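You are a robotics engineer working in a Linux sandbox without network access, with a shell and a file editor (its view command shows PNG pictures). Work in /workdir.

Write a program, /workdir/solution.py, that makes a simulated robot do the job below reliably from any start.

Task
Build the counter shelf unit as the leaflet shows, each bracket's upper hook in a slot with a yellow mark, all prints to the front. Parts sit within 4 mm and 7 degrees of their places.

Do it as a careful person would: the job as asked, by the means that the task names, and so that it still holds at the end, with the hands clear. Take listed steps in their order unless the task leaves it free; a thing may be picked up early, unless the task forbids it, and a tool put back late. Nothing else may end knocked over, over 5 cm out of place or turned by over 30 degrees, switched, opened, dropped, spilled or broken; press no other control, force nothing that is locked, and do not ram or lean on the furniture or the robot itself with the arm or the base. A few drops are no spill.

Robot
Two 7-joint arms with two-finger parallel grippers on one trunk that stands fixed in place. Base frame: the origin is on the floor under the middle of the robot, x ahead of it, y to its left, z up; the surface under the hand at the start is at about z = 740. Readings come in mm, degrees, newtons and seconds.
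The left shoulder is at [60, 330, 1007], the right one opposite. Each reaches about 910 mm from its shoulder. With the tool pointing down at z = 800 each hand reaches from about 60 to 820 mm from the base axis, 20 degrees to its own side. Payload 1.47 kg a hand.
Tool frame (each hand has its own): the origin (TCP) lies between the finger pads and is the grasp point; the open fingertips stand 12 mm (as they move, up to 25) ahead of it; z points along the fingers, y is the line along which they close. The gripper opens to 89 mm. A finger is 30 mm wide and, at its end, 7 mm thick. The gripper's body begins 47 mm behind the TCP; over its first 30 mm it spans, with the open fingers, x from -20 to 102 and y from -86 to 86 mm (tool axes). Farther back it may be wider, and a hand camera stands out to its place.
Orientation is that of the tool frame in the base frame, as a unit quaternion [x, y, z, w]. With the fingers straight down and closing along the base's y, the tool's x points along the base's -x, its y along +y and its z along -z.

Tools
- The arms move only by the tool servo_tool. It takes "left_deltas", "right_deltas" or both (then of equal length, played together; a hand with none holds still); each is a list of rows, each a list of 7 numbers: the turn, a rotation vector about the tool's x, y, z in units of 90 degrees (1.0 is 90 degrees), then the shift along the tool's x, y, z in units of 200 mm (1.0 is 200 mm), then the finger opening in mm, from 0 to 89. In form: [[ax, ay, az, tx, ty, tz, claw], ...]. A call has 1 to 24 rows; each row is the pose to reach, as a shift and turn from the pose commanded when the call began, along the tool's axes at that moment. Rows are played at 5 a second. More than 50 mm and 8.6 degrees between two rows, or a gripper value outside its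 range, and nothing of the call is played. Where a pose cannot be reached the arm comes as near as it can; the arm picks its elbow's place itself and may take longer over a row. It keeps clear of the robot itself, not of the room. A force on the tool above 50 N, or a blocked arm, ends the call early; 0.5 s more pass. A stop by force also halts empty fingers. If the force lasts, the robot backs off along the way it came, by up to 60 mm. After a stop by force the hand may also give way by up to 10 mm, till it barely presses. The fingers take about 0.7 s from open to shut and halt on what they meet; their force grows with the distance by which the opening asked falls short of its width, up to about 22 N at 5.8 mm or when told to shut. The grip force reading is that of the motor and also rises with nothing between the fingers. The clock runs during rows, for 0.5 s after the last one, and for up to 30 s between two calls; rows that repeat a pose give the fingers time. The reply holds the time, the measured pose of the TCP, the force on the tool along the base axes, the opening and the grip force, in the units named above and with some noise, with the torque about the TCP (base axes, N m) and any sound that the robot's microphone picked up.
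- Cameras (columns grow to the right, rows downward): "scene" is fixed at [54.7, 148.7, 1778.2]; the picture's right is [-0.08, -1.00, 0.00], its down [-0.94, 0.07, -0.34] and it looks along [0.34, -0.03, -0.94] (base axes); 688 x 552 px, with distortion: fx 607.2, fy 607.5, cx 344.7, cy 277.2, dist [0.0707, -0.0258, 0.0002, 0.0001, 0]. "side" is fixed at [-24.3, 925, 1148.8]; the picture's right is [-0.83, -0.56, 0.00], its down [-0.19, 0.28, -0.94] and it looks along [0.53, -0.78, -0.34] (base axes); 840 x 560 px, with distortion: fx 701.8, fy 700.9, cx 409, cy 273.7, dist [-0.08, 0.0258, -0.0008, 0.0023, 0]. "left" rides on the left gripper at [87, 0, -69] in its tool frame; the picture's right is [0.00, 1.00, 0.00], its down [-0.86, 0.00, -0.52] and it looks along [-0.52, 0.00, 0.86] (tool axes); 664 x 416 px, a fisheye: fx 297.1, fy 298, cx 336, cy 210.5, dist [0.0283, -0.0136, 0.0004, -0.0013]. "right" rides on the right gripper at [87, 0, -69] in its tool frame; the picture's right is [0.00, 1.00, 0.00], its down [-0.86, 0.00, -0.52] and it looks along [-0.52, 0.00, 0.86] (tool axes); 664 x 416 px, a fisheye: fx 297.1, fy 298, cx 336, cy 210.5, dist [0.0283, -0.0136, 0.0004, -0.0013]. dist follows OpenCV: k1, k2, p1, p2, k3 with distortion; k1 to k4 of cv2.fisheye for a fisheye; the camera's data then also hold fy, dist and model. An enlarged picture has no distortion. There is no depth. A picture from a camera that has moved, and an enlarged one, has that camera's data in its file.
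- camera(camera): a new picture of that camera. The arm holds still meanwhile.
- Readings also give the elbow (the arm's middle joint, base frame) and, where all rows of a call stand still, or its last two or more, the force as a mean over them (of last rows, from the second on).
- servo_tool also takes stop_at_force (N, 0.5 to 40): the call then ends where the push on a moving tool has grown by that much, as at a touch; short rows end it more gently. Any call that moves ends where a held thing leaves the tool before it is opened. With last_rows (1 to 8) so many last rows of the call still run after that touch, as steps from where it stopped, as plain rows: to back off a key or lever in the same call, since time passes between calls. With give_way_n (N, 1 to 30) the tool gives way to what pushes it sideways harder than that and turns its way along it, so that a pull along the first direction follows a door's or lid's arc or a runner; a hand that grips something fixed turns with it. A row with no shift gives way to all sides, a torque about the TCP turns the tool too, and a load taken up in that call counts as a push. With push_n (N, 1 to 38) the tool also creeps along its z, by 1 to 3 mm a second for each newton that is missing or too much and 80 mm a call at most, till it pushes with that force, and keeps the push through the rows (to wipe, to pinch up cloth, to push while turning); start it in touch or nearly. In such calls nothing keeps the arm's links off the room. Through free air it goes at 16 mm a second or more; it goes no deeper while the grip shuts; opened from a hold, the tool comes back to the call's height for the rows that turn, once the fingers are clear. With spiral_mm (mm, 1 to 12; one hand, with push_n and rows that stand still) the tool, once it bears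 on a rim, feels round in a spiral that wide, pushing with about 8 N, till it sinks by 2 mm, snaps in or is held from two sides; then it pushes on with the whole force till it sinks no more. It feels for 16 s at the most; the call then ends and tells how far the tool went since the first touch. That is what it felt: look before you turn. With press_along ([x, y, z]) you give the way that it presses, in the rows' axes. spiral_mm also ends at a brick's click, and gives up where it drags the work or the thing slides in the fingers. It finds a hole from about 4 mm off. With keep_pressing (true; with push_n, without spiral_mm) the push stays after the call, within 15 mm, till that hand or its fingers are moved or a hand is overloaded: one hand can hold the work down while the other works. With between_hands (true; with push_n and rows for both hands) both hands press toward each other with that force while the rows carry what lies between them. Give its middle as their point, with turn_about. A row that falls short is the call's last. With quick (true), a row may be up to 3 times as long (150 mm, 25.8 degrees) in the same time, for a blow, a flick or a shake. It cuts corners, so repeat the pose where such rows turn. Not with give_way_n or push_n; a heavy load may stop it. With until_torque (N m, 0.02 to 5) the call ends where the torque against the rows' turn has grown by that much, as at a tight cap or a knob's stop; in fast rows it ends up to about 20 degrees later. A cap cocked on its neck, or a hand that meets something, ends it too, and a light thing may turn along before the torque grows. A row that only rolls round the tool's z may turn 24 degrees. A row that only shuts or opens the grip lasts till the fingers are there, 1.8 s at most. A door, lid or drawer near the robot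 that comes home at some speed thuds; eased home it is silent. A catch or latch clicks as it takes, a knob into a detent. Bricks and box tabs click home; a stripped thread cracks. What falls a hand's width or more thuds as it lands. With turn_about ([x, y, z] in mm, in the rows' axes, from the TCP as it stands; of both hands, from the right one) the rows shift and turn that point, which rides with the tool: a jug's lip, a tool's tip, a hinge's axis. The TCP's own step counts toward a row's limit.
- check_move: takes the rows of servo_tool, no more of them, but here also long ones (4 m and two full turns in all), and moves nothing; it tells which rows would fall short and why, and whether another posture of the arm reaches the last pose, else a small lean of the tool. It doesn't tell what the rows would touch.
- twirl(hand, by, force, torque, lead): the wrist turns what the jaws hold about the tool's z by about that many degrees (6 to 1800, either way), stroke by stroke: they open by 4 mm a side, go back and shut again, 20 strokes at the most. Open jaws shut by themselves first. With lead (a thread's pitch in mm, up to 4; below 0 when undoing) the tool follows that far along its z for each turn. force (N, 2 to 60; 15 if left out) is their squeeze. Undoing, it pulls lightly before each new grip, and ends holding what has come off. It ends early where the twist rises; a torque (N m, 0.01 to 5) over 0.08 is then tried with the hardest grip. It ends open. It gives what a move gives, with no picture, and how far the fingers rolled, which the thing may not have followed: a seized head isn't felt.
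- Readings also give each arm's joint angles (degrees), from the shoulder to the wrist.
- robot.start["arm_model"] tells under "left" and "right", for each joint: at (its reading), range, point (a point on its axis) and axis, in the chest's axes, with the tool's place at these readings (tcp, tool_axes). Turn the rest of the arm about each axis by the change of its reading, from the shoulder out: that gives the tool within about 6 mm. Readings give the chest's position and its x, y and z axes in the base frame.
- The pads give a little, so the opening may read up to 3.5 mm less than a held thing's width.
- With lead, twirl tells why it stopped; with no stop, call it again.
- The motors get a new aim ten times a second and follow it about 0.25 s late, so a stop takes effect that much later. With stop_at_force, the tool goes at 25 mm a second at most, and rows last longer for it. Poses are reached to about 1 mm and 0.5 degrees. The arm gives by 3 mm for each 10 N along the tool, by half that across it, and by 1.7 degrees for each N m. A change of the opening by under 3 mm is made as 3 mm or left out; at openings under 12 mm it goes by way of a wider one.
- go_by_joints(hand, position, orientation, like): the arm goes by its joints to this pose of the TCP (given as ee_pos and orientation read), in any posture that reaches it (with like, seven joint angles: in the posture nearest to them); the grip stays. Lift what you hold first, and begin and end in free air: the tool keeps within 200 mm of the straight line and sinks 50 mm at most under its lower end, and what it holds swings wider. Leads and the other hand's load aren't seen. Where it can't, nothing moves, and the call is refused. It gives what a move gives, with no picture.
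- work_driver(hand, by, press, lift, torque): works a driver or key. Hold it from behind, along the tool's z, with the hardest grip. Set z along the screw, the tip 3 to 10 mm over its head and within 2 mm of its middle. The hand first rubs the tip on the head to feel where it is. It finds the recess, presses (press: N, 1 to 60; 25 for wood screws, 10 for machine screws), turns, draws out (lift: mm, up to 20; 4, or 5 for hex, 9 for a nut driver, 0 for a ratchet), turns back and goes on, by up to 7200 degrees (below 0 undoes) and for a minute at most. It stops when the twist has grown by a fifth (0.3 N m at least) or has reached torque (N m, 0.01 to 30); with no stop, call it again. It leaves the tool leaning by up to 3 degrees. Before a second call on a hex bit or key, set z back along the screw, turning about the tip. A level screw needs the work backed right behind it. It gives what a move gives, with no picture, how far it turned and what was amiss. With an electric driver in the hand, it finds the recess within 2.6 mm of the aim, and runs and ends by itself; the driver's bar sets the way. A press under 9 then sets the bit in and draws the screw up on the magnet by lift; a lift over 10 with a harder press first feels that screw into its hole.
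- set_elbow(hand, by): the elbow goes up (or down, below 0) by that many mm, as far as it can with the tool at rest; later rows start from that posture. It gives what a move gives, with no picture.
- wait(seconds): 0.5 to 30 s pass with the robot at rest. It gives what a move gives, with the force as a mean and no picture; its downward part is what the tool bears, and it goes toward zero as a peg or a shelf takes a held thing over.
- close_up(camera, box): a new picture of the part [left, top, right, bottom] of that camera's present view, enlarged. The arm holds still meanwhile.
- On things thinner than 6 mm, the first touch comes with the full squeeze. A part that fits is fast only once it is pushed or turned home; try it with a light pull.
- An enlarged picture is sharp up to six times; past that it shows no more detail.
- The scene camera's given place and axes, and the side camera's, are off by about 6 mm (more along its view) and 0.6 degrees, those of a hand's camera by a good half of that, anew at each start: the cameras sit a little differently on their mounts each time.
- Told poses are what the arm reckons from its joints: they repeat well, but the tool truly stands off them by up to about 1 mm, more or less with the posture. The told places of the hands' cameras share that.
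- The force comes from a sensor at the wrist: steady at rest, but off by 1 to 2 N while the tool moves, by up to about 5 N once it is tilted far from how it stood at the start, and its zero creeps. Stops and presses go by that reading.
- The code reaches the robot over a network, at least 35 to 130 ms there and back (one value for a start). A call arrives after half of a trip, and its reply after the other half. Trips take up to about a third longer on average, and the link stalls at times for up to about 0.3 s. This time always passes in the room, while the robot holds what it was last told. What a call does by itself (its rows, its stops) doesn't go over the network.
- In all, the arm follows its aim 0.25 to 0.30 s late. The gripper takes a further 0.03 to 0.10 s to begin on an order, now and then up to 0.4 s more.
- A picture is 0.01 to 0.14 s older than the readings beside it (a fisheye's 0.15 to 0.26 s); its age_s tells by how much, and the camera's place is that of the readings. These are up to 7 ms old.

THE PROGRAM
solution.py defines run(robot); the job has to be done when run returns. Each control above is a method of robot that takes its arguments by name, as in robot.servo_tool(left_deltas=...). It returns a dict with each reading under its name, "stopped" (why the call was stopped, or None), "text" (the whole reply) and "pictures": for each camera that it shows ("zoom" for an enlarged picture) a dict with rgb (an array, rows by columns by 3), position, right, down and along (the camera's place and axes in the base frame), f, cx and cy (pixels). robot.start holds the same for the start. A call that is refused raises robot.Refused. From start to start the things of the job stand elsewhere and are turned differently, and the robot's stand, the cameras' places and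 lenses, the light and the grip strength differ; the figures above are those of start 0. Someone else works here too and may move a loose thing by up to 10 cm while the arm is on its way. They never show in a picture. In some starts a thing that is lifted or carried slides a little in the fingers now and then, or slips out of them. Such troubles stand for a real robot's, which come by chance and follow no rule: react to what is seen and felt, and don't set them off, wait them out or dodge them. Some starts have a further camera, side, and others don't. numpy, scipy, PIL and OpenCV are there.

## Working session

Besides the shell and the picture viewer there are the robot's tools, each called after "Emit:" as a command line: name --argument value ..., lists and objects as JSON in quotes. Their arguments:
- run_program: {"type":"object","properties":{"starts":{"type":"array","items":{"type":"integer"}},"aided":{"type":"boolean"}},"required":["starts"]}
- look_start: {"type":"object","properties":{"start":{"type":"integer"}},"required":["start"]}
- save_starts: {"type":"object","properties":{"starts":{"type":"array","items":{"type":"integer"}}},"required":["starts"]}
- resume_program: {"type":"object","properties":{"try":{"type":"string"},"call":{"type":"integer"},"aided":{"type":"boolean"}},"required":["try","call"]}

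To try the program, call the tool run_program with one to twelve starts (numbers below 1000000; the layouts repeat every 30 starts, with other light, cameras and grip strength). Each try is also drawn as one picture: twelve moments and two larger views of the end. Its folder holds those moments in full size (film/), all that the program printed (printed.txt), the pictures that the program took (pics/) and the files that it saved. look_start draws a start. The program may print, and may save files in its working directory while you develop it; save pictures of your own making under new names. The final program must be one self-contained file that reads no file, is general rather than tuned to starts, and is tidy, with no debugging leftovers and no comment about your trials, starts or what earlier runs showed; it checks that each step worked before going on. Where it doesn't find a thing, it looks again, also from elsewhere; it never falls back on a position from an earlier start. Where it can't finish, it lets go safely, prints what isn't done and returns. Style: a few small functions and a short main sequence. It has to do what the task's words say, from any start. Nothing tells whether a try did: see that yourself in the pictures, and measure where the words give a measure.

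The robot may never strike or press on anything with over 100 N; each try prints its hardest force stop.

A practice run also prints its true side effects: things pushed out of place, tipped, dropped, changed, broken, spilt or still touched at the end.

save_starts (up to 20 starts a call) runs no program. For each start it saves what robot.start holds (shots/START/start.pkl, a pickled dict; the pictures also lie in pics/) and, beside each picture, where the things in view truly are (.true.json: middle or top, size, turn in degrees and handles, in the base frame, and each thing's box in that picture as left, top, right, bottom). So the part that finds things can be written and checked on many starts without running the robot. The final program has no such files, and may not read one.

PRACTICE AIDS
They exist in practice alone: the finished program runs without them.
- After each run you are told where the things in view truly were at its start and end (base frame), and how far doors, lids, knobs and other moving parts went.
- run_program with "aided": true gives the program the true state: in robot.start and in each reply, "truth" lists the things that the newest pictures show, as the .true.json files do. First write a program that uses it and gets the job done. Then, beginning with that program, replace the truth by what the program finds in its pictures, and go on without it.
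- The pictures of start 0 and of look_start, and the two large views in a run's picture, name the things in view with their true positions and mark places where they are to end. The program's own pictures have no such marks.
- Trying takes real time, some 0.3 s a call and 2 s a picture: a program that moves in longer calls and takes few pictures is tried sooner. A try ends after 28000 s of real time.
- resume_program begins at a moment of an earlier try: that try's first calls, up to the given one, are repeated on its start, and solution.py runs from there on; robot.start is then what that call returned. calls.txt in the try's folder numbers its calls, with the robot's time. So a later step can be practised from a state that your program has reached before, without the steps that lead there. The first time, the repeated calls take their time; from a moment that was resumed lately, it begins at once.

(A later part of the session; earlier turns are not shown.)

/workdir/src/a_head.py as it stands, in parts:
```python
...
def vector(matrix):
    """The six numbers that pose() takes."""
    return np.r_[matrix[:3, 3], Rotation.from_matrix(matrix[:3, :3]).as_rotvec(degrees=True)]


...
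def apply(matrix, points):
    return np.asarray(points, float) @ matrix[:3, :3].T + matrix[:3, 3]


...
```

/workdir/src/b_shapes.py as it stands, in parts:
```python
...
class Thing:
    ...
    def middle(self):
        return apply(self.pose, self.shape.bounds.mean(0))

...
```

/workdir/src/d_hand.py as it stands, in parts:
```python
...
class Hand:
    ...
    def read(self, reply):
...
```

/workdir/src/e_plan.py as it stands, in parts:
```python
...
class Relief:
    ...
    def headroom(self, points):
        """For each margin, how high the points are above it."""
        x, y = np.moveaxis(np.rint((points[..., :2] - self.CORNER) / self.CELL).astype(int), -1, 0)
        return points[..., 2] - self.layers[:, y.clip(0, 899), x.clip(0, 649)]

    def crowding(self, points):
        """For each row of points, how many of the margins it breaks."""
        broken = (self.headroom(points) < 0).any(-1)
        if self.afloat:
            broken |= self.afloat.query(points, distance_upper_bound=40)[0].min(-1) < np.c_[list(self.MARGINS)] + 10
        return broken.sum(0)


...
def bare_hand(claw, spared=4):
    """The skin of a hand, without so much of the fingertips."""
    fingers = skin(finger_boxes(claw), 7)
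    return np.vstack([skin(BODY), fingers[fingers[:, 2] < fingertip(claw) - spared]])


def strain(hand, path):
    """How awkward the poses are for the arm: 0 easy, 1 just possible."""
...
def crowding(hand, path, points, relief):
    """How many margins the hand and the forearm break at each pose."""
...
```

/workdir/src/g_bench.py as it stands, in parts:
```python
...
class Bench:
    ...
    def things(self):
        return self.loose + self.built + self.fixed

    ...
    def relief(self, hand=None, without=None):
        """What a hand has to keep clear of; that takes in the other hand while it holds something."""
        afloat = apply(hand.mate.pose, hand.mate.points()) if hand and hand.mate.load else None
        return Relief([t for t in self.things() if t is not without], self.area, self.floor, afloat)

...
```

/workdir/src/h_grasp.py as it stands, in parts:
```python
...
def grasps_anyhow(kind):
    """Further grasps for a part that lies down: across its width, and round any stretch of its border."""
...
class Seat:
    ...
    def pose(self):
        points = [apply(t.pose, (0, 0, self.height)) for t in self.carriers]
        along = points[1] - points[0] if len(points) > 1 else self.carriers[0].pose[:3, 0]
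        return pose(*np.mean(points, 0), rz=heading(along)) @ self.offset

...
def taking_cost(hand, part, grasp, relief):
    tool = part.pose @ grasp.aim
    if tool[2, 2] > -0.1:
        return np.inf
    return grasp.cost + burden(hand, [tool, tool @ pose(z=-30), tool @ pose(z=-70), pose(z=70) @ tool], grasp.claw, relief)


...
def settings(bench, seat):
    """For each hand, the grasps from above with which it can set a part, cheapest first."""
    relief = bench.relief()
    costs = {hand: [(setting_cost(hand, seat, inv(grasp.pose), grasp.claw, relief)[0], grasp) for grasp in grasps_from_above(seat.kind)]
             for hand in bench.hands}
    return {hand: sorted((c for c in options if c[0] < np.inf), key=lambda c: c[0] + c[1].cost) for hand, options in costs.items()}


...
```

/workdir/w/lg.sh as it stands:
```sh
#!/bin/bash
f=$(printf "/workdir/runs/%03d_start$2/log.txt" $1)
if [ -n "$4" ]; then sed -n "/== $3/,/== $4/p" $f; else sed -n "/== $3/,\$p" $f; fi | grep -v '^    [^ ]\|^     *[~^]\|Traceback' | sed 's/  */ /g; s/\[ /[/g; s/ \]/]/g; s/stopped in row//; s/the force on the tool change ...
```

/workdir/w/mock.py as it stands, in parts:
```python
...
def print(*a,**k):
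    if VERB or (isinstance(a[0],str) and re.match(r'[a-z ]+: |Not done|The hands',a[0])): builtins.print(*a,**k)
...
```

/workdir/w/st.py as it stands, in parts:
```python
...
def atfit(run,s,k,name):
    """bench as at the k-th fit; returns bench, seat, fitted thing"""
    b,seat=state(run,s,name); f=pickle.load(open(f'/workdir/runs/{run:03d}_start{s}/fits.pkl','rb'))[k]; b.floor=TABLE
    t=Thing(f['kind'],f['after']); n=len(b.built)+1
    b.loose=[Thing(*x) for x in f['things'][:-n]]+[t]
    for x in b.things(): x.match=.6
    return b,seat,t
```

View /workdir/runs/033_start150/film.png

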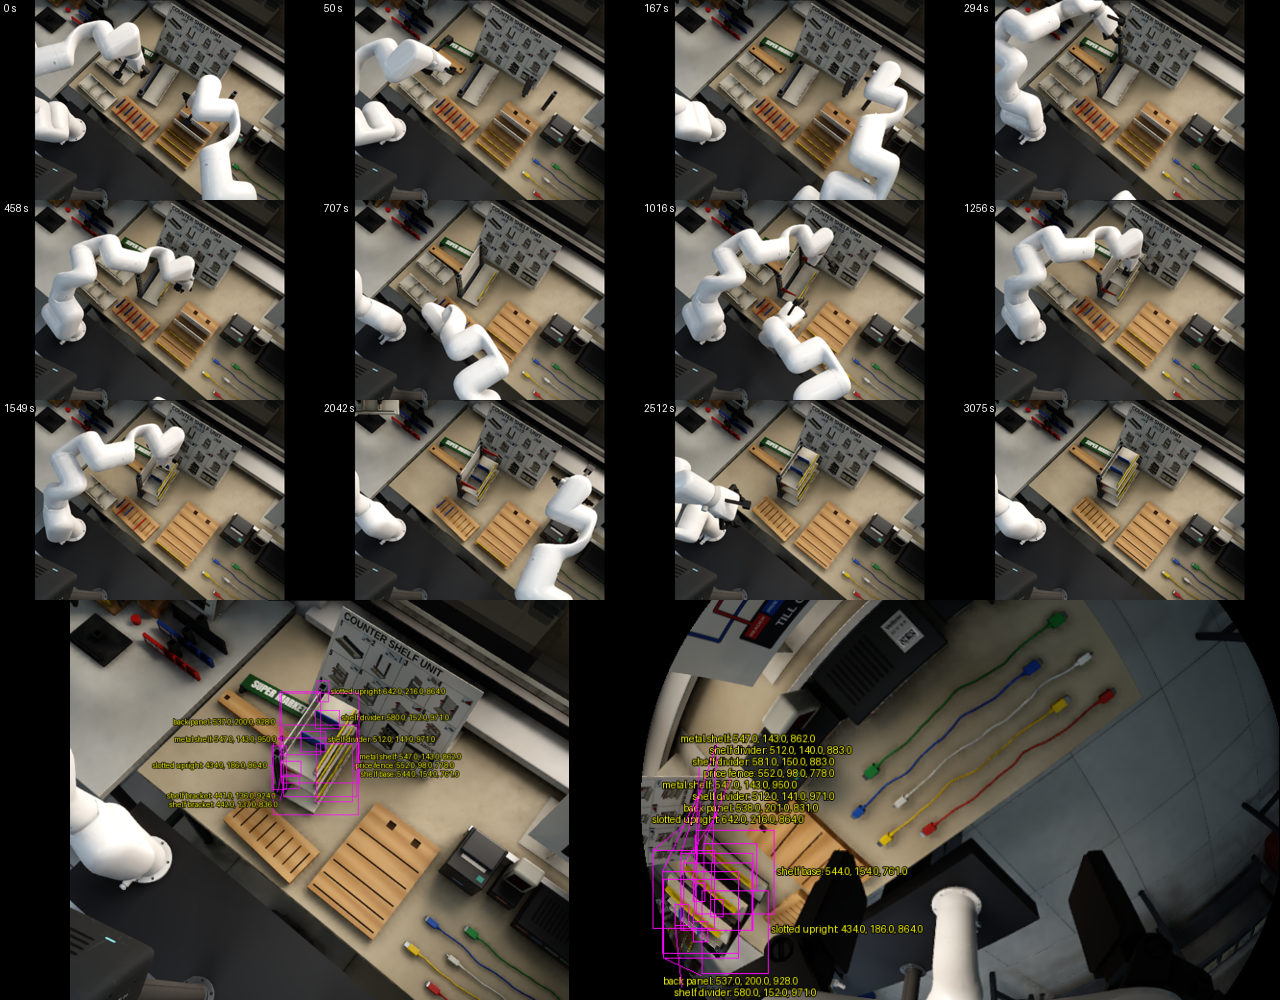

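```bash
cd /workdir && cat w/st.py; cat w/vf.py | head -40; w/lg.sh 33 163 "header" | grep -v stop: | head -30;  w/lg.sh 33 168 "header" | grep -v stop: | head -70
```

```text
__name__='x'
exec(open('/workdir/w/vf.py').read())
class Rb: pass
def state(run,s,name):
    r=Rb(); r.start=pickle.load(open(f'/workdir/shots/{s%30}/start.pkl','rb')); b=Bench(r)
    d=pickle.load(open(f'/workdir/runs/{run:03d}_start{s}/state_{name}.pkl','rb'))
    def mk(L):
        out=[]
        for k,p,i,m in L:
            t=Thing(k,p); t.inspected,t.marks,t.match=i,m,.6; out.append(t)
        return out
    b.loose,b.built,b.fixed,b.area=mk(d['loose']),mk(d['built']),mk(d['fixed']),d['area']
    for h,(m,c) in zip(b.hands,d['hands']): h.mount,h.claw=m,c
    b.floor=TABLE; it=leaflet(b)
    for t in b.built[1:]+[None]:
        seat=next(it); seat.part=t
    return b,seat
def atfit(run,s,k,name):
    """bench as at the k-th fit; returns bench, seat, fitted thing"""
    b,seat=state(run,s,name); f=pickle.load(open(f'/workdir/runs/{run:03d}_start{s}/fits.pkl','rb'))[k]; b.floor=TABLE
    t=Thing(f['kind'],f['after']); n=len(b.built)+1
    b.loose=[Thing(*x) for x in f['things'][:-n]]+[t]
    for x in b.things(): x.match=.6
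    return b,seat,t
"""vf.py run start fitidx,fitidx.. [scale] : draws fits"""
exec(open('/workdir/w/dev.py').read())
def loadrun(run,s):
    V,H=runviews(run,s); d=glob.glob(f'/workdir/runs/{run:03d}_start{s}')[0]
    for v in V: H[v.log['hand']].mount=v.log['mount']
    return V,pickle.load(open(d+'/fits.pkl','rb'))
def show(V,F,idx,out='pics/vf.png',cols=3,scale=.8,which='after'):
    ims=[]
    for k in idx:
        f=F[k]; t=Thing(f['kind'],f[which]); o=hiders(t,[Thing(*x) for x in f['things']])
        for i in f['views']:
            v=V[i]; v.tool=f['tools'][f['views'].index(i)] if 'tools' in f else v.tool
            im=draw(v,[t],o,gain=1.5)
            cv2.putText(im,'%d v%d %s %.2f'%(k,i,f['kind'],f['match']),(5,18),0,.6,(0,255,255),2); ims.append(im)
    grid(ims,out,cols,scale)
if __name__=='__main__':
    V,F=loadrun(int(sys.argv[1]),int(sys.argv[2]))
    if len(sys.argv)<4:
        for k,f in enumerate(F): print(k,f['seat'],f['tag'],f['kind'],'%.2f'%f['match'],f['views'])
    else: show(V,F,[int(k) for k in sys.argv[3].split(',')],scale=float(sys.argv[4]) if len(sys.argv)>4 else .8)
== header call 1325 t 2075.3 cpu 240
 plan left 7.3 [64.8 -12.54 44.5 -0. 127.28 127.28] 67 0.0
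 inspect header [(0.62, 0.0), (0.62, -0.3), (0.33, -0.3), (0.35, 0.0)]
 fit header 0.62 [0.01 0.01 -0. 0. -0. -0.] v [235, 236, 237]
 plan left 8.9 [-64.8 12.54 44.5 90. -0. 0.] 67 0.0
 fit header 0.65 [0.56 -0.56 -0.62 -0.53 0.03 -0.21] v [238, 239]
 fit header 0.74 [-0.02 -0.13 -0.17 0.43 -0.07 0.03] v [240]
 gripped 54.7 [0.5 -1.2 0.3] [-1.04 0. 0.36 0. 0.18 0.]
 inspect header [(0.67, 0.3)]
 fit shown header 0.67 [-0.42 0.53 -0.14 0.89 -0.11 0.53] v [241, 242]
 fit header 0.65 [-0.04 -0.06 -0.48 0.03 0.19 -0.02] v [243, 244]
 fit header 0.65 [0.1 0.25 -0.05 0.15 -0.01 -0.05] v [245]
 gripped 4.0 [0.3 2. -0.2] [0.06 -0. 0.51 -0. 0.33 -0.]
 fit upright 0.68 [0.73 -0.9 0.66 0.01 0.32 -0.08] v [246, 247]
 fit upright 0.65 [0.34 -0.65 -0.34 0.03 0.27 -0.11] v [248, 249]
 fit ref upright 0.61 [-1.02 0.98 0.32 -0. -0.01 -0.] v [250]
 fit ref upright 0.67 [-0.8 -0.11 -0.12 0. -0. -0.] v [250]
 fit held header 0.71 [0.05 -0. 1.17 -0. -0.04 0.] v [250]
 at [-0.06 0.04 14.1]
 fit ref upright 0.55 [-1.24 0.87 0.19 -0. -0. -0.] v [251]
 fit ref upright 0.62 [-0.9 0.02 -0.18 0. -0.01 -0.] v [251]
 fit held header 0.72 [0.24 -0. 1.43 -0. -0.07 0.] v [251]
 felt [0. 0. 40. 0.] at [0.36 -0.28 39.63] [-0.1 1.4 -1.1]
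 fit ref upright 0.61 [-1.01 0.98 0.32 -0. -0.01 -0.] v [252]
 fit ref upright 0.66 [-0.78 -0.13 -0.13 0. -0. -0.] v [252]
 fit held header 0.71 [-0.17 -0. 0.19 -0. 0.03 0.] v [252]
 at [0.17 -0.07 15.03]
 fit ref upright 0.53 [-1.2 0.81 0.08 -0. -0. 0.] v [253]
 fit ref upright 0.61 [-0.81 0.04 -0.19 0. -0.01 -0.] v [253]
 fit held header 0.73 [0.16 -0. 0.08 -0. 0.01 0.] v [253]
== header call 1461 t 2301.7 cpu 279
 plan left 41.5 [7.2 -12.54 44.5 -90. -0. -0.] 67 0.0
 inspect header [(0.6, -0.3), (0.6, 0.0)]
 fit header 0.60 [0. 0.03 -0. 0.04 0. -0.] v [268, 269]
 plan left 41.5 [-7.2 12.54 44.5 -0. -127.28 127.28] 67 0.0
 fit header 0.57 [-0.14 -0.12 0.22 0.54 0.13 0.03] v [270, 271]
 fit header 0.64 [-0.35 -0.3 0.32 -0.27 0.03 0.] v [272]
header: the fingers did not get round the header
 plan left 35.3 [-64.8 18.54 44.5 90. -0. 0.] 67 0.0
 fit header 0.63 [0.76 -0.23 -0.63 -0.71 -0.12 -0.26] v [273, 274]
 fit header 0.74 [-0.05 -0.32 -0.09 0.41 -0.04 -0.18] v [275]
 gripped 55.1 [-0.6 -0.1 1.1] [0.06 0. 1.62 0. 0.38 0.]
 fit upright 0.49 [-0.18 0.07 -0.19 0.11 0.23 0.24] v [276, 277]
 fit upright 0.00 [-0. 0. 0. -0. 0. -0.] v [278, 279]
 fit ref upright 0.66 [0.69 -0.95 -0.11 0.01 0.01 -0.] v [280]
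 fit ref upright 0.60 [-0.09 2.36 0.92 -0.01 -0. 0.] v [280]
 fit held header 0.62 [0.44 -1.24 -0. 0. -0. 0.7] v [280]
 at [-0.31 -0.1 15.27]
 fit ref upright 0.66 [0.78 -1.03 0. 0.01 0.01 -0.] v [281]
 fit ref upright 0.55 [0.03 2.09 1.02 -0.01 0. 0.] v [281]
 fit held header 0.62 [0.19 -0.15 -0. 0. -0. -0.09] v [281]
 felt [0. 0. -4. 0.] at [0.31 -0.82 12.44] [-0.6 -1.1 2.]
 felt [0. 0. -4. 0.] at [1.17 -1.51 12.32] [-0.1 -0.6 2.2]
 felt [0. 0. -4. 0.] at [-0.2 -0.7 12.92] [-0.7 -0.5 3.2]
 felt [0. 0. -4. 0.] at [2.08 0.45 11.31] [-1. -0.3 2.2]
 felt [0. 0. -4. 0.] at [0.39 -1.86 12.9] [0. -0.3 2.1]
 felt [0. 0. -4. 0.] at [-0.12 0.68 14.41] [-0.1 -0.5 2.]
 felt [0. 0. -4. 0.] at [1.7 -1.43 12.36] [-0.8 -0.1 1.5]
 felt [0. 0. -4. 0.] at [-0.18 -1.75 12.32] [-0.1 -0.5 3.]
 fit ref upright 0.67 [0.8 -0.48 0.12 0.01 0.01 -0.] v [282]
 fit ref upright 0.53 [-0.01 2.2 1.06 -0.01 -0. 0.] v [282]
 fit held header 0.61 [-0.53 -0.75 -0. 0. 0. -0.05] v [282]
 felt [0. 0. 15. 0.] at [0.12 1.39 14.81] [-0.1 -0.5 1.2]
 felt [0. 0. 40. 0.] at [0.38 1.28 40.25] [0. -0.5 1.]
 fit ref upright 0.68 [0.79 -0.96 -0.05 0.01 0.01 -0.] v [283]
 fit ref upright 0.58 [-0. 2.3 0.98 -0.01 -0. 0.] v [283]
 fit held header 0.62 [-0.3 -0.63 -0. 0. 0. -0.02] v [283]
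 at [-0.66 0.44 15.41]
 fit ref upright 0.64 [0.78 -0.92 0.08 0.01 0.01 -0.] v [284]
 fit ref upright 0.54 [0.04 2.13 1.07 -0.01 0. 0.] v [284]
 fit held header 0.63 [-0.12 -0.38 -0. 0. -0. -0.11] v [284]
 felt [0. 0. -4. 0.] at [-0.19 -0.23 1.17] [0.5 -0.3 2.]
 fit ref upright 0.70 [0.34 0.3 0.28 -0. -0. 0.] v [285]
 fit ref upright 0.37 [-0.53 1.26 0.01 -0. -0. -0.] v [285]
 fit held header 0.60 [-0.17 0.75 -0. 0. -0. 0.64] v [285]
 fit seated header 0.65 [-0.09 -0.56 -0.15 0.08 0.37 0.46] v [286, 287]
The shelf unit is built.
calls 1605 sim 2508.6 real 2642 cpu 296
```

```bash
cd /workdir && w/lg.sh 33 175 "header" | grep -v stop: | head -60; w/lg.sh 33 156 "header" | grep -v stop: | head -30
```

```text
== header call 1416 t 2222.5 cpu 264
 plan left 0.4 [-0. -0. 59.47 0. 180. 0.] 24 0.0
 inspect header [(0.41, -0.27), (0.41, 0.3), (0.6, 0.3), (0.28, -0.26)]
 fit header 0.41 [-0. -0. 0. 0. 0. -0.] v [259, 260, 261]
header: the header is not where it was
 unwind left [-108.9, -9.4, 59.1, 87.0, 8.7, 92.4, -9.3] [15. -7. -52. 87. -6. 92. 2.]
 gone header 0.4029798058158666 0.7722393549379033
 stray header 0.38 0.40 [674. 444. 774.] [673. 448. 788.]
 stray header 0.36 0.40 [674. 452. 792.] [673. 448. 788.]
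 stray header 0.34 0.40 [675. 440. 787.] [676. 449. 787.]
 stray header 0.32 0.40 [678. 447. 774.] [673. 449. 788.]
 stray header 0.32 0.40 [671. 457. 798.] [673. 448. 789.]
 stray header 0.31 0.40 [679. 441. 786.] [673. 448. 788.]
 stray header 0.30 0.32 [672. 441. 804.] [672. 444. 796.]
 stray header 0.30 0.36 [679. 427. 790.] [678. 426. 791.]
 fit seated header 0.29 [1.35 0.8 -1.72 0.27 0.21 0.08] v [269, 268, 263, 264, 265]
[('pla', 0.59, 479, -142, 749), ('sma', 0.58, 366, 139, 752), ('hol', 0.67, 615, 398, 749), ('hea', 0.59, 674, 447, 771), ('bas', 0.45, 590, 151, 762), ('upr', 0.54, 695, 104, 865), ('upr', 0.52, 485,
 inspect header [(0.41, -0.27), (0.41, 0.3), (0.26, 0.3), (0.58, -0.27)]
 fit header 0.41 [-0. 0. 0. 0. 0. 0.] v [272, 273, 274]
header: the header is not where it was
 unwind left [105.1, 5.2, -149.7, 87.4, 2.7, 91.6, -4.8] [15. -7. -52. 87. -6. 92. 2.]
 gone header 0.39850520541903317 1.1918381181165987
 stray header 0.38 0.40 [672. 445. 779.] [674. 449. 787.]
 stray header 0.37 0.40 [675. 449. 794.] [674. 449. 787.]
 stray header 0.34 0.37 [675. 432. 796.] [678. 432. 789.]
 stray header 0.34 0.40 [673. 460. 787.] [674. 449. 787.]
 stray header 0.32 0.39 [675. 449. 795.] [674. 448. 787.]
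 stray header 0.31 0.35 [669. 465. 794.] [670. 466. 787.]
 stray header 0.30 0.40 [672. 455. 791.] [674. 449. 787.]
 stray header 0.30 0.36 [677. 444. 799.] [678. 432. 788.]
 fit seated header 0.30 [1.7 1.37 -2.19 1.71 -0.54 -0.03] v [282, 281, 276, 277, 278]
[('pla', 0.59, 479, -142, 749), ('sma', 0.58, 366, 139, 752), ('hol', 0.67, 615, 398, 749), ('hea', 0.58, 674, 447, 770), ('bas', 0.45, 590, 151, 762), ('upr', 0.54, 695, 104, 865), ('upr', 0.52, 485,
 inspect header [(0.45, -0.27), (0.45, 0.3), (0.39, 0.3), (0.28, -0.26)]
 fit header 0.45 [0. 0. -0. 0. -0. 0.] v [285, 286, 287]
 plan left 5.9 [-40. 0. 17.53 0. 0. -180.] 18 0.0
 fit header 0.50 [-0.36 0.05 -0.41 -0.11 0.2 -0.08] v [288, 289]
 fit header 0.34 [-0.03 0.05 0.04 0.03 -0.02 -0.] v [290]
header: the header is not where it was
 unwind left [91.8, 6.0, -137.7, 87.3, 4.2, 91.9, -5.8] [15. -7. -52. 87. -6. 92. 2.]
[('pla', 0.59, 479, -142, 749), ('sma', 0.58, 366, 139, 752), ('hol', 0.67, 615, 398, 749), ('hea', 0.58, 673, 448, 788), ('bas', 0.45, 590, 151, 762), ('upr', 0.54, 695, 104, 865), ('upr', 0.52, 485,
 inspect header [(0.42, -0.28), (0.43, 0.3), (0.36, 0.3), (0.28, -0.28)]
 fit header 0.42 [0.01 -0. 0. -0. -0. 0.] v [301, 302, 303]
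 plan left 5.9 [-40. 0. 17.53 0. 0. -180.] 18 0.0
 fit header 0.51 [-0.2 0.16 0.27 0.04 0.39 -0.] v [304, 305]
 fit header 0.33 [-0.14 0.08 0.04 -0.05 -0.01 0.04] v [306]
header: the header is not where it was
 unwind left [97.7, 6.0, -143.4, 87.9, 4.1, 91.5, -5.7] [15. -7. -52. 87. -6. 92. 2.]
[('pla', 0.59, 479, -142, 749), ('sma', 0.58, 366, 139, 752), ('hol', 0.67, 615, 398, 749), ('hea', 0.58, 673, 448, 788), ('bas', 0.45, 590, 151, 762), ('upr', 0.54, 695, 104, 865), ('upr', 0.52, 485,
 inspect header [(0.45, -0.27), (0.45, 0.3), (0.35, 0.3), (0.63, -0.27)]
 fit header 0.45 [0. -0. 0. -0. 0. 0.] v [317, 318, 319]
 plan left 5.9 [-40. 0. 17.53 0. 0. -180.] 18 0.0
 fit header 0.51 [-0.54 0.42 -0.05 0.01 0.2 -0.05] v [320, 321]
 fit header 0.35 [0.05 -0.06 -0.03 -0.08 0.02 0.04] v [322]
header: the header is not where it was
 unwind left [93.7, 5.4, -139.1, 86.8, 3.6, 92.0, -5.5] [15. -7. -52. 87. -6. 92. 2.]
[('pla', 0.59, 479, -142, 749), ('sma', 0.58, 366, 139, 752), ('hol', 0.67, 615, 398, 749), ('hea', 0.58, 673, 448, 788), ('bas', 0.45, 590, 151, 762), ('upr', 0.54, 695, 104, 865), ('upr', 0.52, 485,
 inspect header [(0.43, -0.28), (0.43, 0.3), (0.29, 0.3), (0.28, -0.28)]
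 fit header 0.43 [0. 0. -0. 0. -0. -0.] v [333, 334, 335]
 plan left 5.9 [-40. 0. 17.53 0. 0. -180.] 18 0.0
 fit header 0.51 [-0.18 -0.13 0.01 0.09 0.42 0.09] v [336, 337]
== header call 1269 t 1848.9 cpu 158
 plan left 34.6 [-22.22 -0. 60.68 0. 175. 0.] 24 0.0
 inspect header [(0.71, 0.3), (0.71, 0.0)]
 fit header 0.71 [-0. 0.01 0.04 0.03 -0.02 -0.01] v [220, 221]
 plan left 35.1 [-22.22 -0. 60.68 0. 175. 0.] 24 0.0
 fit header 0.73 [-0.85 -0.27 -1.63 -0.75 -0.29 0.3] v [222, 223]
 fit header 0.70 [-0.21 0.2 -0.02 0.23 -0.15 -0.16] v [224]
 gripped 4.0 [0.1 -0.4 0.4] [0. 0. -0.2 -0. 0.03 0.]
header: no free path
 fit upright 0.68 [0.29 -0.11 -0.2 0.08 -0.1 -0.23] v [225, 226]
 fit upright 0.78 [-0.07 -0.11 -0.05 -0. -0.08 -0.14] v [227, 228]
 fit ref upright 0.67 [0.7 0.49 -0.29 -0. 0. -0.] v [229]
 fit ref upright 0.75 [-0.89 0.46 0.27 -0. 0. -0.] v [229]
 fit held header 0.63 [0.03 0. 0.52 0. 1.08 -0.] v [229]
 at [-0.12 -0.19 14.6]
 fit ref upright 0.64 [0.63 0.4 -0.3 -0. 0. -0.] v [230]
 fit ref upright 0.70 [-0.88 0.51 0.27 -0. 0. -0.] v [230]
 fit held header 0.65 [0.01 0. 0.26 0. -0.05 -0.] v [230]
 felt [0. 0. -4. 0.] at [-0.21 0.36 1.1] [0.1 -0.3 1.6]
 fit ref upright 0.65 [0.62 0.4 -0.31 -0. 0. -0.] v [231]
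 fit ref upright 0.67 [-0.93 0.38 0.46 -0. -0. -0.] v [231]
 fit held header 0.63 [1.48 0. 0.09 0. -0.01 -0.] v [231]
 fit seated header 0.65 [-0.11 -0.29 2.01 0. -0.05 -0.09] v [232, 233]
The shelf unit is built.
calls 1348 sim 1987.5 real 2061 cpu 184
```

```bash
cd /workdir && cat w/vv.py; export OMP_NUM_THREADS=1; python3 w/vf.py 33 175 | grep header | head -12; python3 w/vf.py 33 150 | grep "header" | head -3; cat w/dev.py
```

```text
"""vv.py run:start:view,view ... : draws the (non-ref) fits that used these views, before (red) and after (green)"""
__name__='x'; exec(open('/workdir/w/vf.py').read()); ims=[]
for a in sys.argv[1:]:
    run,s,vs=a.split(':'); V,F=loadrun(int(run),int(s))
    for i in map(int,vs.split(',')):
        f=[f for f in F if i in f['views'] and f['tag']!='ref']; v=V[i]
        if not f: ims.append(draw(v,[],gain=1.5)); continue
        f=f[-1]; v.tool=f['tools'][f['views'].index(i)]; t=Thing(f['kind'],f['after']); o=hiders(t,[Thing(*x) for x in f['things']])
        im=draw(v,[t],o,gain=1.5); b=Thing(f['kind'],f['before']); e=apply(b.pose,b.shape.edges).mean(1)
        if distance(b,t)>2:
            for u,w in v.project(e[v.sees(e,[b,*o])]): cv2.circle(im,(int(u*16),int(w*16)),10,(0,0,255),-1,cv2.LINE_AA,4)
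        cv2.putText(im,'%s v%d %s %.2f'%(s,i,f['kind'],f['match']),(5,18),0,.6,(0,255,255),2); ims.append(im)
grid(ims,'pics/a.png',3,.9)
211 header  header 0.41 [259, 260, 261]
212 header seated header 0.29 [269, 268, 263, 264, 265]
213 header  header 0.41 [272, 273, 274]
214 header seated header 0.30 [282, 281, 276, 277, 278]
215 header  header 0.45 [285, 286, 287]
216 header  header 0.50 [288, 289]
217 header  header 0.34 [290]
218 header  header 0.42 [301, 302, 303]
219 header  header 0.51 [304, 305]
220 header  header 0.33 [306]
221 header  header 0.45 [317, 318, 319]
222 header  header 0.51 [320, 321]
226 header  header 0.52 [292, 293, 294]
227 header  header 0.48 [305, 306, 307]
228 header  header 0.53 [318, 319, 320]
"""offline helpers: exec the src files and wrap recorded pictures"""
import sys,glob,json,pickle,re,numpy as np,cv2
np.set_printoptions(precision=2,suppress=True,linewidth=200)
for f in sorted(glob.glob('/workdir/src/*.py')): exec(compile(open(f).read(),f,'exec'))
def loadpic(path):
    p=json.load(open(path[:-4]+'.json')); p['rgb']=cv2.imread(path)[:,:,::-1].copy(); return p
class FakeHand:
    def __init__(s,m=None): s.mount=np.zeros(6) if m is None else np.array(m,float)
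def toldframe(p): return frame(p['position'],[p[k] for k in('right','down','along')])
def oldview(run,n,base,hand,opening=89):
    g=lambda n:loadpic(glob.glob(f'/workdir/runs/{run:03d}_*/pics/{n:03d}_*.png')[0])
    return View(g(n),hand,toldframe(g(base))@inv(CAMERA),opening)
def draw(view,things,others=(),scale=1,gain=1.0,hand=False):
    im=view.picture['rgb'][:,:,::-1].astype(float); im=(255*(im/255)**(1/gain)).astype(np.uint8)
    im=cv2.resize(im,None,fx=scale,fy=scale,interpolation=cv2.INTER_CUBIC)
    for t in things:
        e=apply(t.pose,t.shape.edges).mean(1); s=view.sees(e,[*things,*others]); uv=(view.project(e[s])+.5)*scale-.5
        for u,v in uv: cv2.circle(im,(int(u*16),int(v*16)),int(12*max(1,scale**.5)),(255,0,255) if t.kind in('header',) else (0,255,0),-1,cv2.LINE_AA,4)
    if hand:
        for b in view.blocks[0][1]:
            for a,c in wires(*b.T):
                uv=(view.project(apply(view.tool,np.linspace(a,c,12)))+.5)*scale-.5
                cv2.polylines(im,[np.clip(uv,-5000,5000).astype(np.int32)],False,(0,255,255),1)
    return im
def grid(ims,out,cols=3,scale=1):
    h=max(i.shape[0] for i in ims); w=max(i.shape[1] for i in ims); rows=(len(ims)+cols-1)//cols
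    M=np.zeros((rows*h,cols*w,3),np.uint8)
    for k,i in enumerate(ims): M[k//cols*h:k//cols*h+i.shape[0],k%cols*w:k%cols*w+i.shape[1]]=i
    cv2.imwrite(out,cv2.resize(M,None,fx=scale,fy=scale,interpolation=cv2.INTER_AREA))
def runviews(run,start=None,use='tcp'):
    d=glob.glob(f'/workdir/runs/{run:03d}_start{"*" if start is None else start}')[0]
    L=pickle.load(open(d+'/views.pkl','rb')); files=[f for f in sorted(glob.glob(d+'/pics/*.png'),key=lambda f:int(f.split('/')[-1].split('_')[0])) if not f.split('/')[-1].startswith('000_')]
    H={'left':FakeHand(),'right':FakeHand()}; out=[]
    for l,f in list(zip(L,files))[:globals().get("NMAX")]:
        p=dict(l['pic']); p['rgb']=cv2.imread(f)[:,:,::-1].copy(); H[l['hand']].name=l['hand']
        v=View(p,H[l['hand']],l['tool'],l.get('blocks') or [(l['tool'],finger_boxes(l['opening']))]); v.log=l; v.tag=l['tag']; v.file=f
        if use=='cam': v.tool=toldframe(p)@inv(CAMERA)
        out.append(v)
    return out,H
```

```bash
cd /workdir && export OMP_NUM_THREADS=1; python3 w/vv.py 33:175:259,260,261 33:150:292,293,294
```

```text
(no output)
```

View /workdir/pics/a.png

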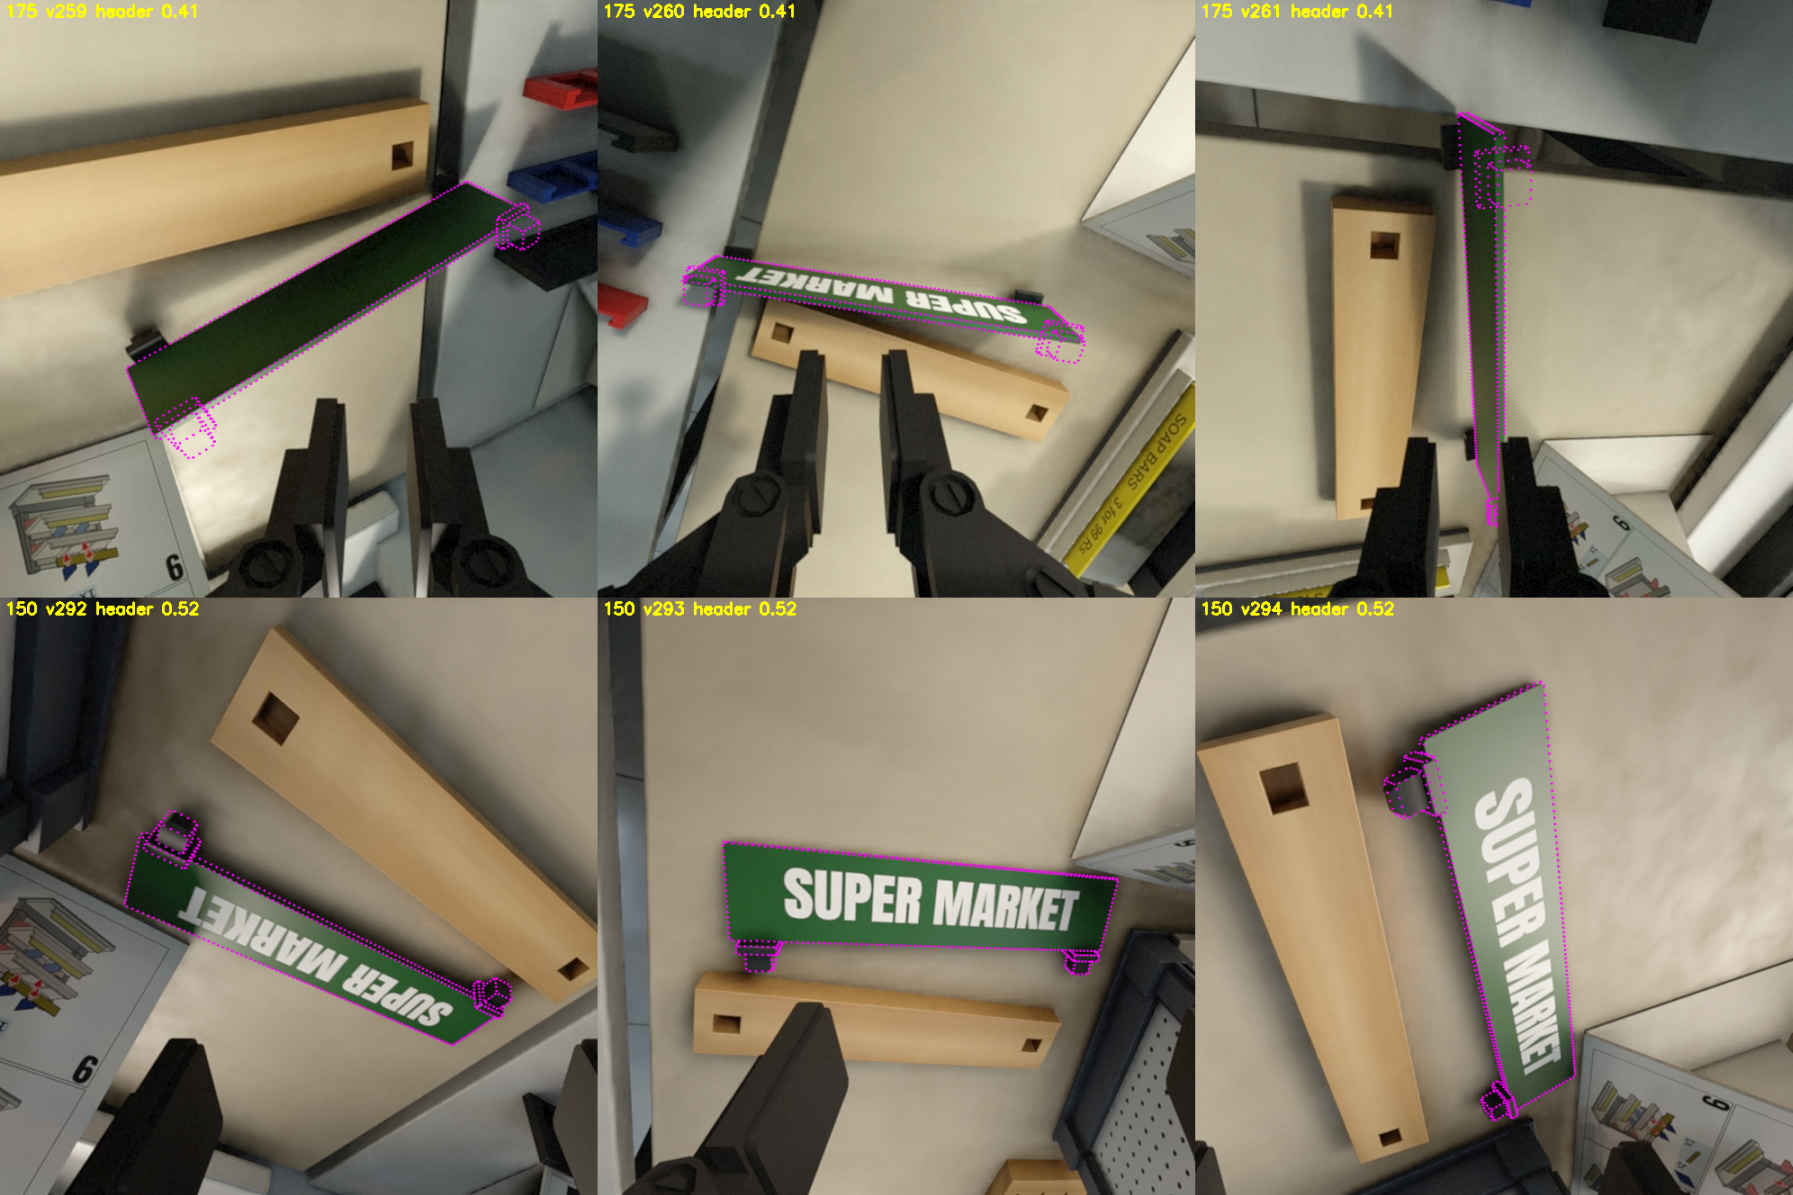

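```bash
cd /workdir && export OMP_NUM_THREADS=1; cat > /tmp/t1.py <<'EOF'
exec(open('/workdir/w/st.py').read())
b,seat,t=atfit(33,150,226,'header')
print([(x.kind,x.middle().round()) for x in b.things()][:6], vector(t.pose), t.pose[2,:3])
print([x.kind for x in b.loose])
b.loose=[x for x in b.loose if x.kind!='header']+[t]
opts=settings(b,seat); print({h.name:len(o) for h,o in opts.items()})
rel=b.relief(without=t); h=b.hands[0]
for g in grasps_anyhow('header'):
    tool=t.pose@g.aim
    if tool[2,2]<-0.9 and g.width>10:
        poses=[tool, tool @ pose(z=-30), tool @ pose(z=-70), pose(z=70) @ tool]
        pts=bare_hand(g.claw); P=apply(tool,pts); hr=rel.headroom(P)[0]
        print(vector(g.pose).round(),g.depth,'strain',strain(h,poses).round(2),crowding(h,poses,pts,rel),'worst',pts[hr.argmin()].round(),P[hr.argmin()].round(),hr.min().round(1),taking_cost(h,t,g,rel))
EOF
python3 /tmp/t1.py
```

```text
[('plate rack', array([ 415., -147.,  749.])), ('small rack', array([310., 121., 752.])), ('holder', array([548., 390., 749.])), ('header', array([640., 381., 747.])), ('base', array([545., 152., 759.])), ('upright', array([433., 185., 863.]))] [604.76 376.19 752.17 -79.56  68.91 -59.5 ] [ 0.   -0.99 -0.15]
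['plate rack', 'small rack', 'holder', 'header']
{'left': 208, 'right': 70}
[-108.  -15.   36.  -90.   -0.   -0.] 4.0 strain [0.   0.   0.07 0.  ] [2 2 4 2] worst [-8. 51.  5.] [575. 489. 764.] 5.9 inf
[-108.   -9.   36.  -90.   -0.   -0.] 10.0 strain [0.   0.   0.05 0.  ] [4 2 4 2] worst [-16.  50.   7.] [574. 497. 756.] -2.6 inf
[-94. -15.  36. -90.  -0.  -0.] 4.0 strain [0.   0.   0.05 0.  ] [2 2 4 2] worst [-8. 56.  5.] [572. 474. 765.] 6.6 inf
[-94.  -9.  36. -90.  -0.  -0.] 10.0 strain [0.   0.   0.03 0.  ] [3 2 4 2] worst [-8. 56.  5.] [571. 474. 759.] 0.7 inf
[-65. -19.  45. -90.  -0.  -0.] 4.0 strain [0.   0.01 0.14 0.01] [2 4 4 2] worst [-16. -41.  11.] [678. 468. 746.] 6.5 inf
[-65. -13.  45. -90.  -0.  -0.] 10.0 strain [0.   0.   0.12 0.  ] [3 4 4 2] worst [-16. -41.  11.] [677. 468. 741.] 0.6 inf
[-50. -19.  45. -90.  -0.  -0.] 4.0 strain [0.   0.   0.13 0.  ] [2 4 4 2] worst [-16. -41.  11.] [680. 454. 747.] 6.5 inf
[-50. -13.  45. -90.  -0.  -0.] 10.0 strain [0.   0.   0.11 0.  ] [3 4 4 2] worst [-16. -41.  11.] [679. 453. 741.] 0.6 inf
[-36. -19.  45. -90.  -0.  -0.] 4.0 strain [0.   0.   0.13 0.  ] [2 4 4 2] worst [-16. -41.  11.] [682. 439. 747.] 6.5 inf
[-36. -13.  45. -90.  -0.  -0.] 10.0 strain [0.   0.   0.11 0.  ] [3 3 4 2] worst [-16. -41.  11.] [681. 439. 741.] 0.6 inf
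[-22. -19.  45. -90.  -0.  -0.] 4.0 strain [0.   0.   0.13 0.  ] [2 4 4 2] worst [-16. -41.  11.] [684. 425. 747.] 6.5 inf
[-22. -13.  45. -90.  -0.  -0.] 10.0 strain [0.   0.   0.11 0.  ] [3 3 4 2] worst [-16. -41.  11.] [683. 425. 741.] 0.6 inf
[ -7. -19.  45. -90.  -0.  -0.] 4.0 strain [0.   0.   0.13 0.  ] [2 4 4 2] worst [-16. -41.  11.] [686. 411. 747.] 6.6 inf
[ -7. -13.  45. -90.  -0.  -0.] 10.0 strain [0.   0.   0.11 0.  ] [3 3 4 2] worst [-16. -41.  11.] [685. 411. 741.] 0.6 inf
[  7. -19.  45. -90.  -0.  -0.] 4.0 strain [0.   0.01 0.14 0.01] [2 4 4 2] worst [-16. -41.  11.] [688. 397. 747.] 6.6 inf
[  7. -13.  45. -90.  -0.  -0.] 10.0 strain [0.   0.   0.12 0.  ] [3 3 4 2] worst [-16. -41.  11.] [687. 396. 741.] 0.6 inf
[ 22. -19.  45. -90.  -0.  -0.] 4.0 strain [0.   0.03 0.16 0.03] [2 4 4 2] worst [-16. -41.  11.] [690. 382. 747.] 6.6 inf
[ 22. -13.  45. -90.  -0.  -0.] 10.0 strain [0.   0.01 0.13 0.01] [3 3 4 2] worst [-16. -41.  11.] [689. 382. 741.] 0.7 inf
[ 36. -19.  45. -90.  -0.  -0.] 4.0 strain [0.   0.04 0.17 0.04] [2 4 4 2] worst [-16. -41.  11.] [692. 368. 747.] 6.6 inf
[ 36. -13.  45. -90.  -0.  -0.] 10.0 strain [0.   0.03 0.15 0.02] [3 3 4 2] worst [-16. -41.  11.] [692. 368. 741.] 0.7 inf
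[ 50. -19.  45. -90.  -0.  -0.] 4.0 strain [0.   0.06 0.19 0.07] [2 4 4 2] worst [-16. -41.  11.] [694. 354. 747.] 6.6 inf
[ 50. -13.  45. -90.  -0.  -0.] 10.0 strain [0.   0.05 0.17 0.04] [3 3 4 2] worst [-16. -41.  11.] [694. 354. 741.] 0.7 inf
[ 65. -19.  45. -90.  -0.  -0.] 4.0 strain [0.02 0.09 0.22 0.09] [4 3 4 2] worst [ 15. -52. -26.] [718. 312. 782.] -2.8 inf
[ 65. -13.  45. -90.  -0.  -0.] 10.0 strain [0.   0.07 0.2  0.07] [4 3 4 3] worst [ 15. -52. -32.] [718. 312. 782.] -3.3 inf
[ 94. -15.  36. -90.  -0.  -0.] 4.0 strain [0.   0.04 0.17 0.04] [4 4 4 4] worst [ 80.  22. -65.] [655. 208. 829.] -149.8 inf
[ 94.  -9.  36. -90.  -0.  -0.] 10.0 strain [0.   0.02 0.14 0.02] [4 4 4 4] worst [ 73.  22. -65.] [653. 215. 823.] -155.7 inf
[108. -15.  36. -90.  -0.  -0.] 4.0 strain [0.01 0.08 0.2  0.08] [4 4 4 2] worst [  2. -85. -43.] [747. 285. 792.] -45.0 inf
[108.  -9.  36. -90.  -0.  -0.] 10.0 strain [0.   0.06 0.18 0.06] [4 4 4 3] worst [  7. -85. -43.] [747. 280. 786.] -50.9 inf
[108. -15.  36.  -0. 127. 127.] 4.0 strain [0.01 0.08 0.2  0.08] [4 4 4 3] worst [ -2.  85. -43.] [747. 285. 792.] -45.0 inf
[108.  -9.  36.  -0. 127. 127.] 10.0 strain [0.   0.06 0.18 0.06] [4 4 4 4] worst [-59. -18. -79.] [659. 215. 837.] -142.3 inf
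[ 94. -15.  36.  -0. 127. 127.] 4.0 strain [0.   0.04 0.17 0.04] [4 4 4 2] worst [ -2.  85. -56.] [747. 300. 805.] -32.4 inf
[ 94.  -9.  36.  -0. 127. 127.] 10.0 strain [0.   0.02 0.14 0.02] [4 4 4 2] worst [  7.  85. -43.] [743. 309. 786.] -38.0 inf
[ 65. -19.  44.  -0. 127. 127.] 4.0 strain [0.02 0.09 0.22 0.09] [4 3 4 2] worst [-15.  52. -26.] [718. 312. 782.] -2.8 inf
[ 65. -13.  44.  -0. 127. 127.] 10.0 strain [0.   0.07 0.2  0.07] [4 3 4 2] worst [-15.  52. -32.] [718. 312. 782.] -3.3 inf
[ 50. -19.  44.  -0. 127. 127.] 4.0 strain [0.   0.06 0.19 0.07] [2 4 4 2] worst [16. 41. 11.] [694. 354. 747.] 6.6 inf
[ 50. -13.  44.  -0. 127. 127.] 10.0 strain [0.   0.05 0.17 0.04] [3 3 4 2] worst [16. 41. 11.] [694. 354. 741.] 0.7 inf
[ 36. -19.  44.  -0. 127. 127.] 4.0 strain [0.   0.04 0.17 0.04] [2 4 4 2] worst [16. 41. 11.] [692. 368. 747.] 6.6 inf
[ 36. -13.  44.  -0. 127. 127.] 10.0 strain [0.   0.03 0.15 0.02] [3 3 4 2] worst [16. 41. 11.] [692. 368. 741.] 0.7 inf
[ 22. -19.  44.  -0. 127. 127.] 4.0 strain [0.   0.03 0.16 0.03] [2 4 4 2] worst [16. 41. 11.] [690. 382. 747.] 6.6 inf
[ 22. -13.  44.  -0. 127. 127.] 10.0 strain [0.   0.01 0.13 0.01] [3 3 4 2] worst [16. 41. 11.] [689. 382. 741.] 0.7 inf
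[  7. -19.  44.  -0. 127. 127.] 4.0 strain [0.   0.01 0.14 0.01] [2 4 4 2] worst [16. 41. 11.] [688. 397. 747.] 6.6 inf
[  7. -13.  44.  -0. 127. 127.] 10.0 strain [0.   0.   0.12 0.  ] [3 3 4 2] worst [16. 41. 11.] [687. 396. 741.] 0.6 inf
[ -7. -19.  44.  -0. 127. 127.] 4.0 strain [0.   0.   0.13 0.  ] [2 4 4 2] worst [16. 41. 11.] [686. 411. 747.] 6.6 inf
[ -7. -13.  44.  -0. 127. 127.] 10.0 strain [0.   0.   0.11 0.  ] [3 3 4 2] worst [16. 41. 11.] [685. 411. 741.] 0.6 inf
[-22. -19.  44.  -0. 127. 127.] 4.0 strain [0.   0.   0.13 0.  ] [2 4 4 2] worst [16. 41. 11.] [684. 425. 747.] 6.5 inf
[-22. -13.  44.  -0. 127. 127.] 10.0 strain [0.   0.   0.11 0.  ] [3 3 4 2] worst [16. 41. 11.] [683. 425. 741.] 0.6 inf
[-36. -19.  44.  -0. 127. 127.] 4.0 strain [0.   0.   0.13 0.  ] [2 4 4 2] worst [16. 41. 11.] [682. 439. 747.] 6.5 inf
[-36. -13.  44.  -0. 127. 127.] 10.0 strain [0.   0.   0.11 0.  ] [3 3 4 2] worst [16. 41. 11.] [681. 439. 741.] 0.6 inf
[-50. -19.  44.  -0. 127. 127.] 4.0 strain [0.   0.   0.13 0.  ] [2 4 4 2] worst [16. 41. 11.] [680. 454. 747.] 6.5 inf
[-50. -13.  44.  -0. 127. 127.] 10.0 strain [0.   0.   0.11 0.  ] [3 4 4 2] worst [16. 41. 11.] [679. 453. 741.] 0.6 inf
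[-65. -19.  44.  -0. 127. 127.] 4.0 strain [0.   0.01 0.14 0.01] [2 4 4 2] worst [16. 41. 11.] [678. 468. 746.] 6.5 inf
[-65. -13.  44.  -0. 127. 127.] 10.0 strain [0.   0.   0.12 0.  ] [3 4 4 2] worst [16. 41. 11.] [677. 468. 741.] 0.6 inf
[-94. -15.  36.  -0. 127. 127.] 4.0 strain [0.   0.   0.05 0.  ] [4 4 4 4] worst [103.  22. -65.] [645. 581. 823.] -87.5 inf
[-94.  -9.  36.  -0. 127. 127.] 10.0 strain [0.   0.   0.03 0.  ] [4 4 4 4] worst [103.  22. -65.] [644. 581. 817.] -93.4 inf
[-108.  -15.   36.   -0.  127.  127.] 4.0 strain [0.   0.   0.07 0.  ] [4 4 4 4] worst [103.  22. -65.] [643. 595. 823.] -87.5 inf
[-108.   -9.   36.   -0.  127.  127.] 10.0 strain [0.   0.   0.05 0.  ] [4 4 4 4] worst [103.  22. -65.] [642. 595. 817.] -93.4 inf
```

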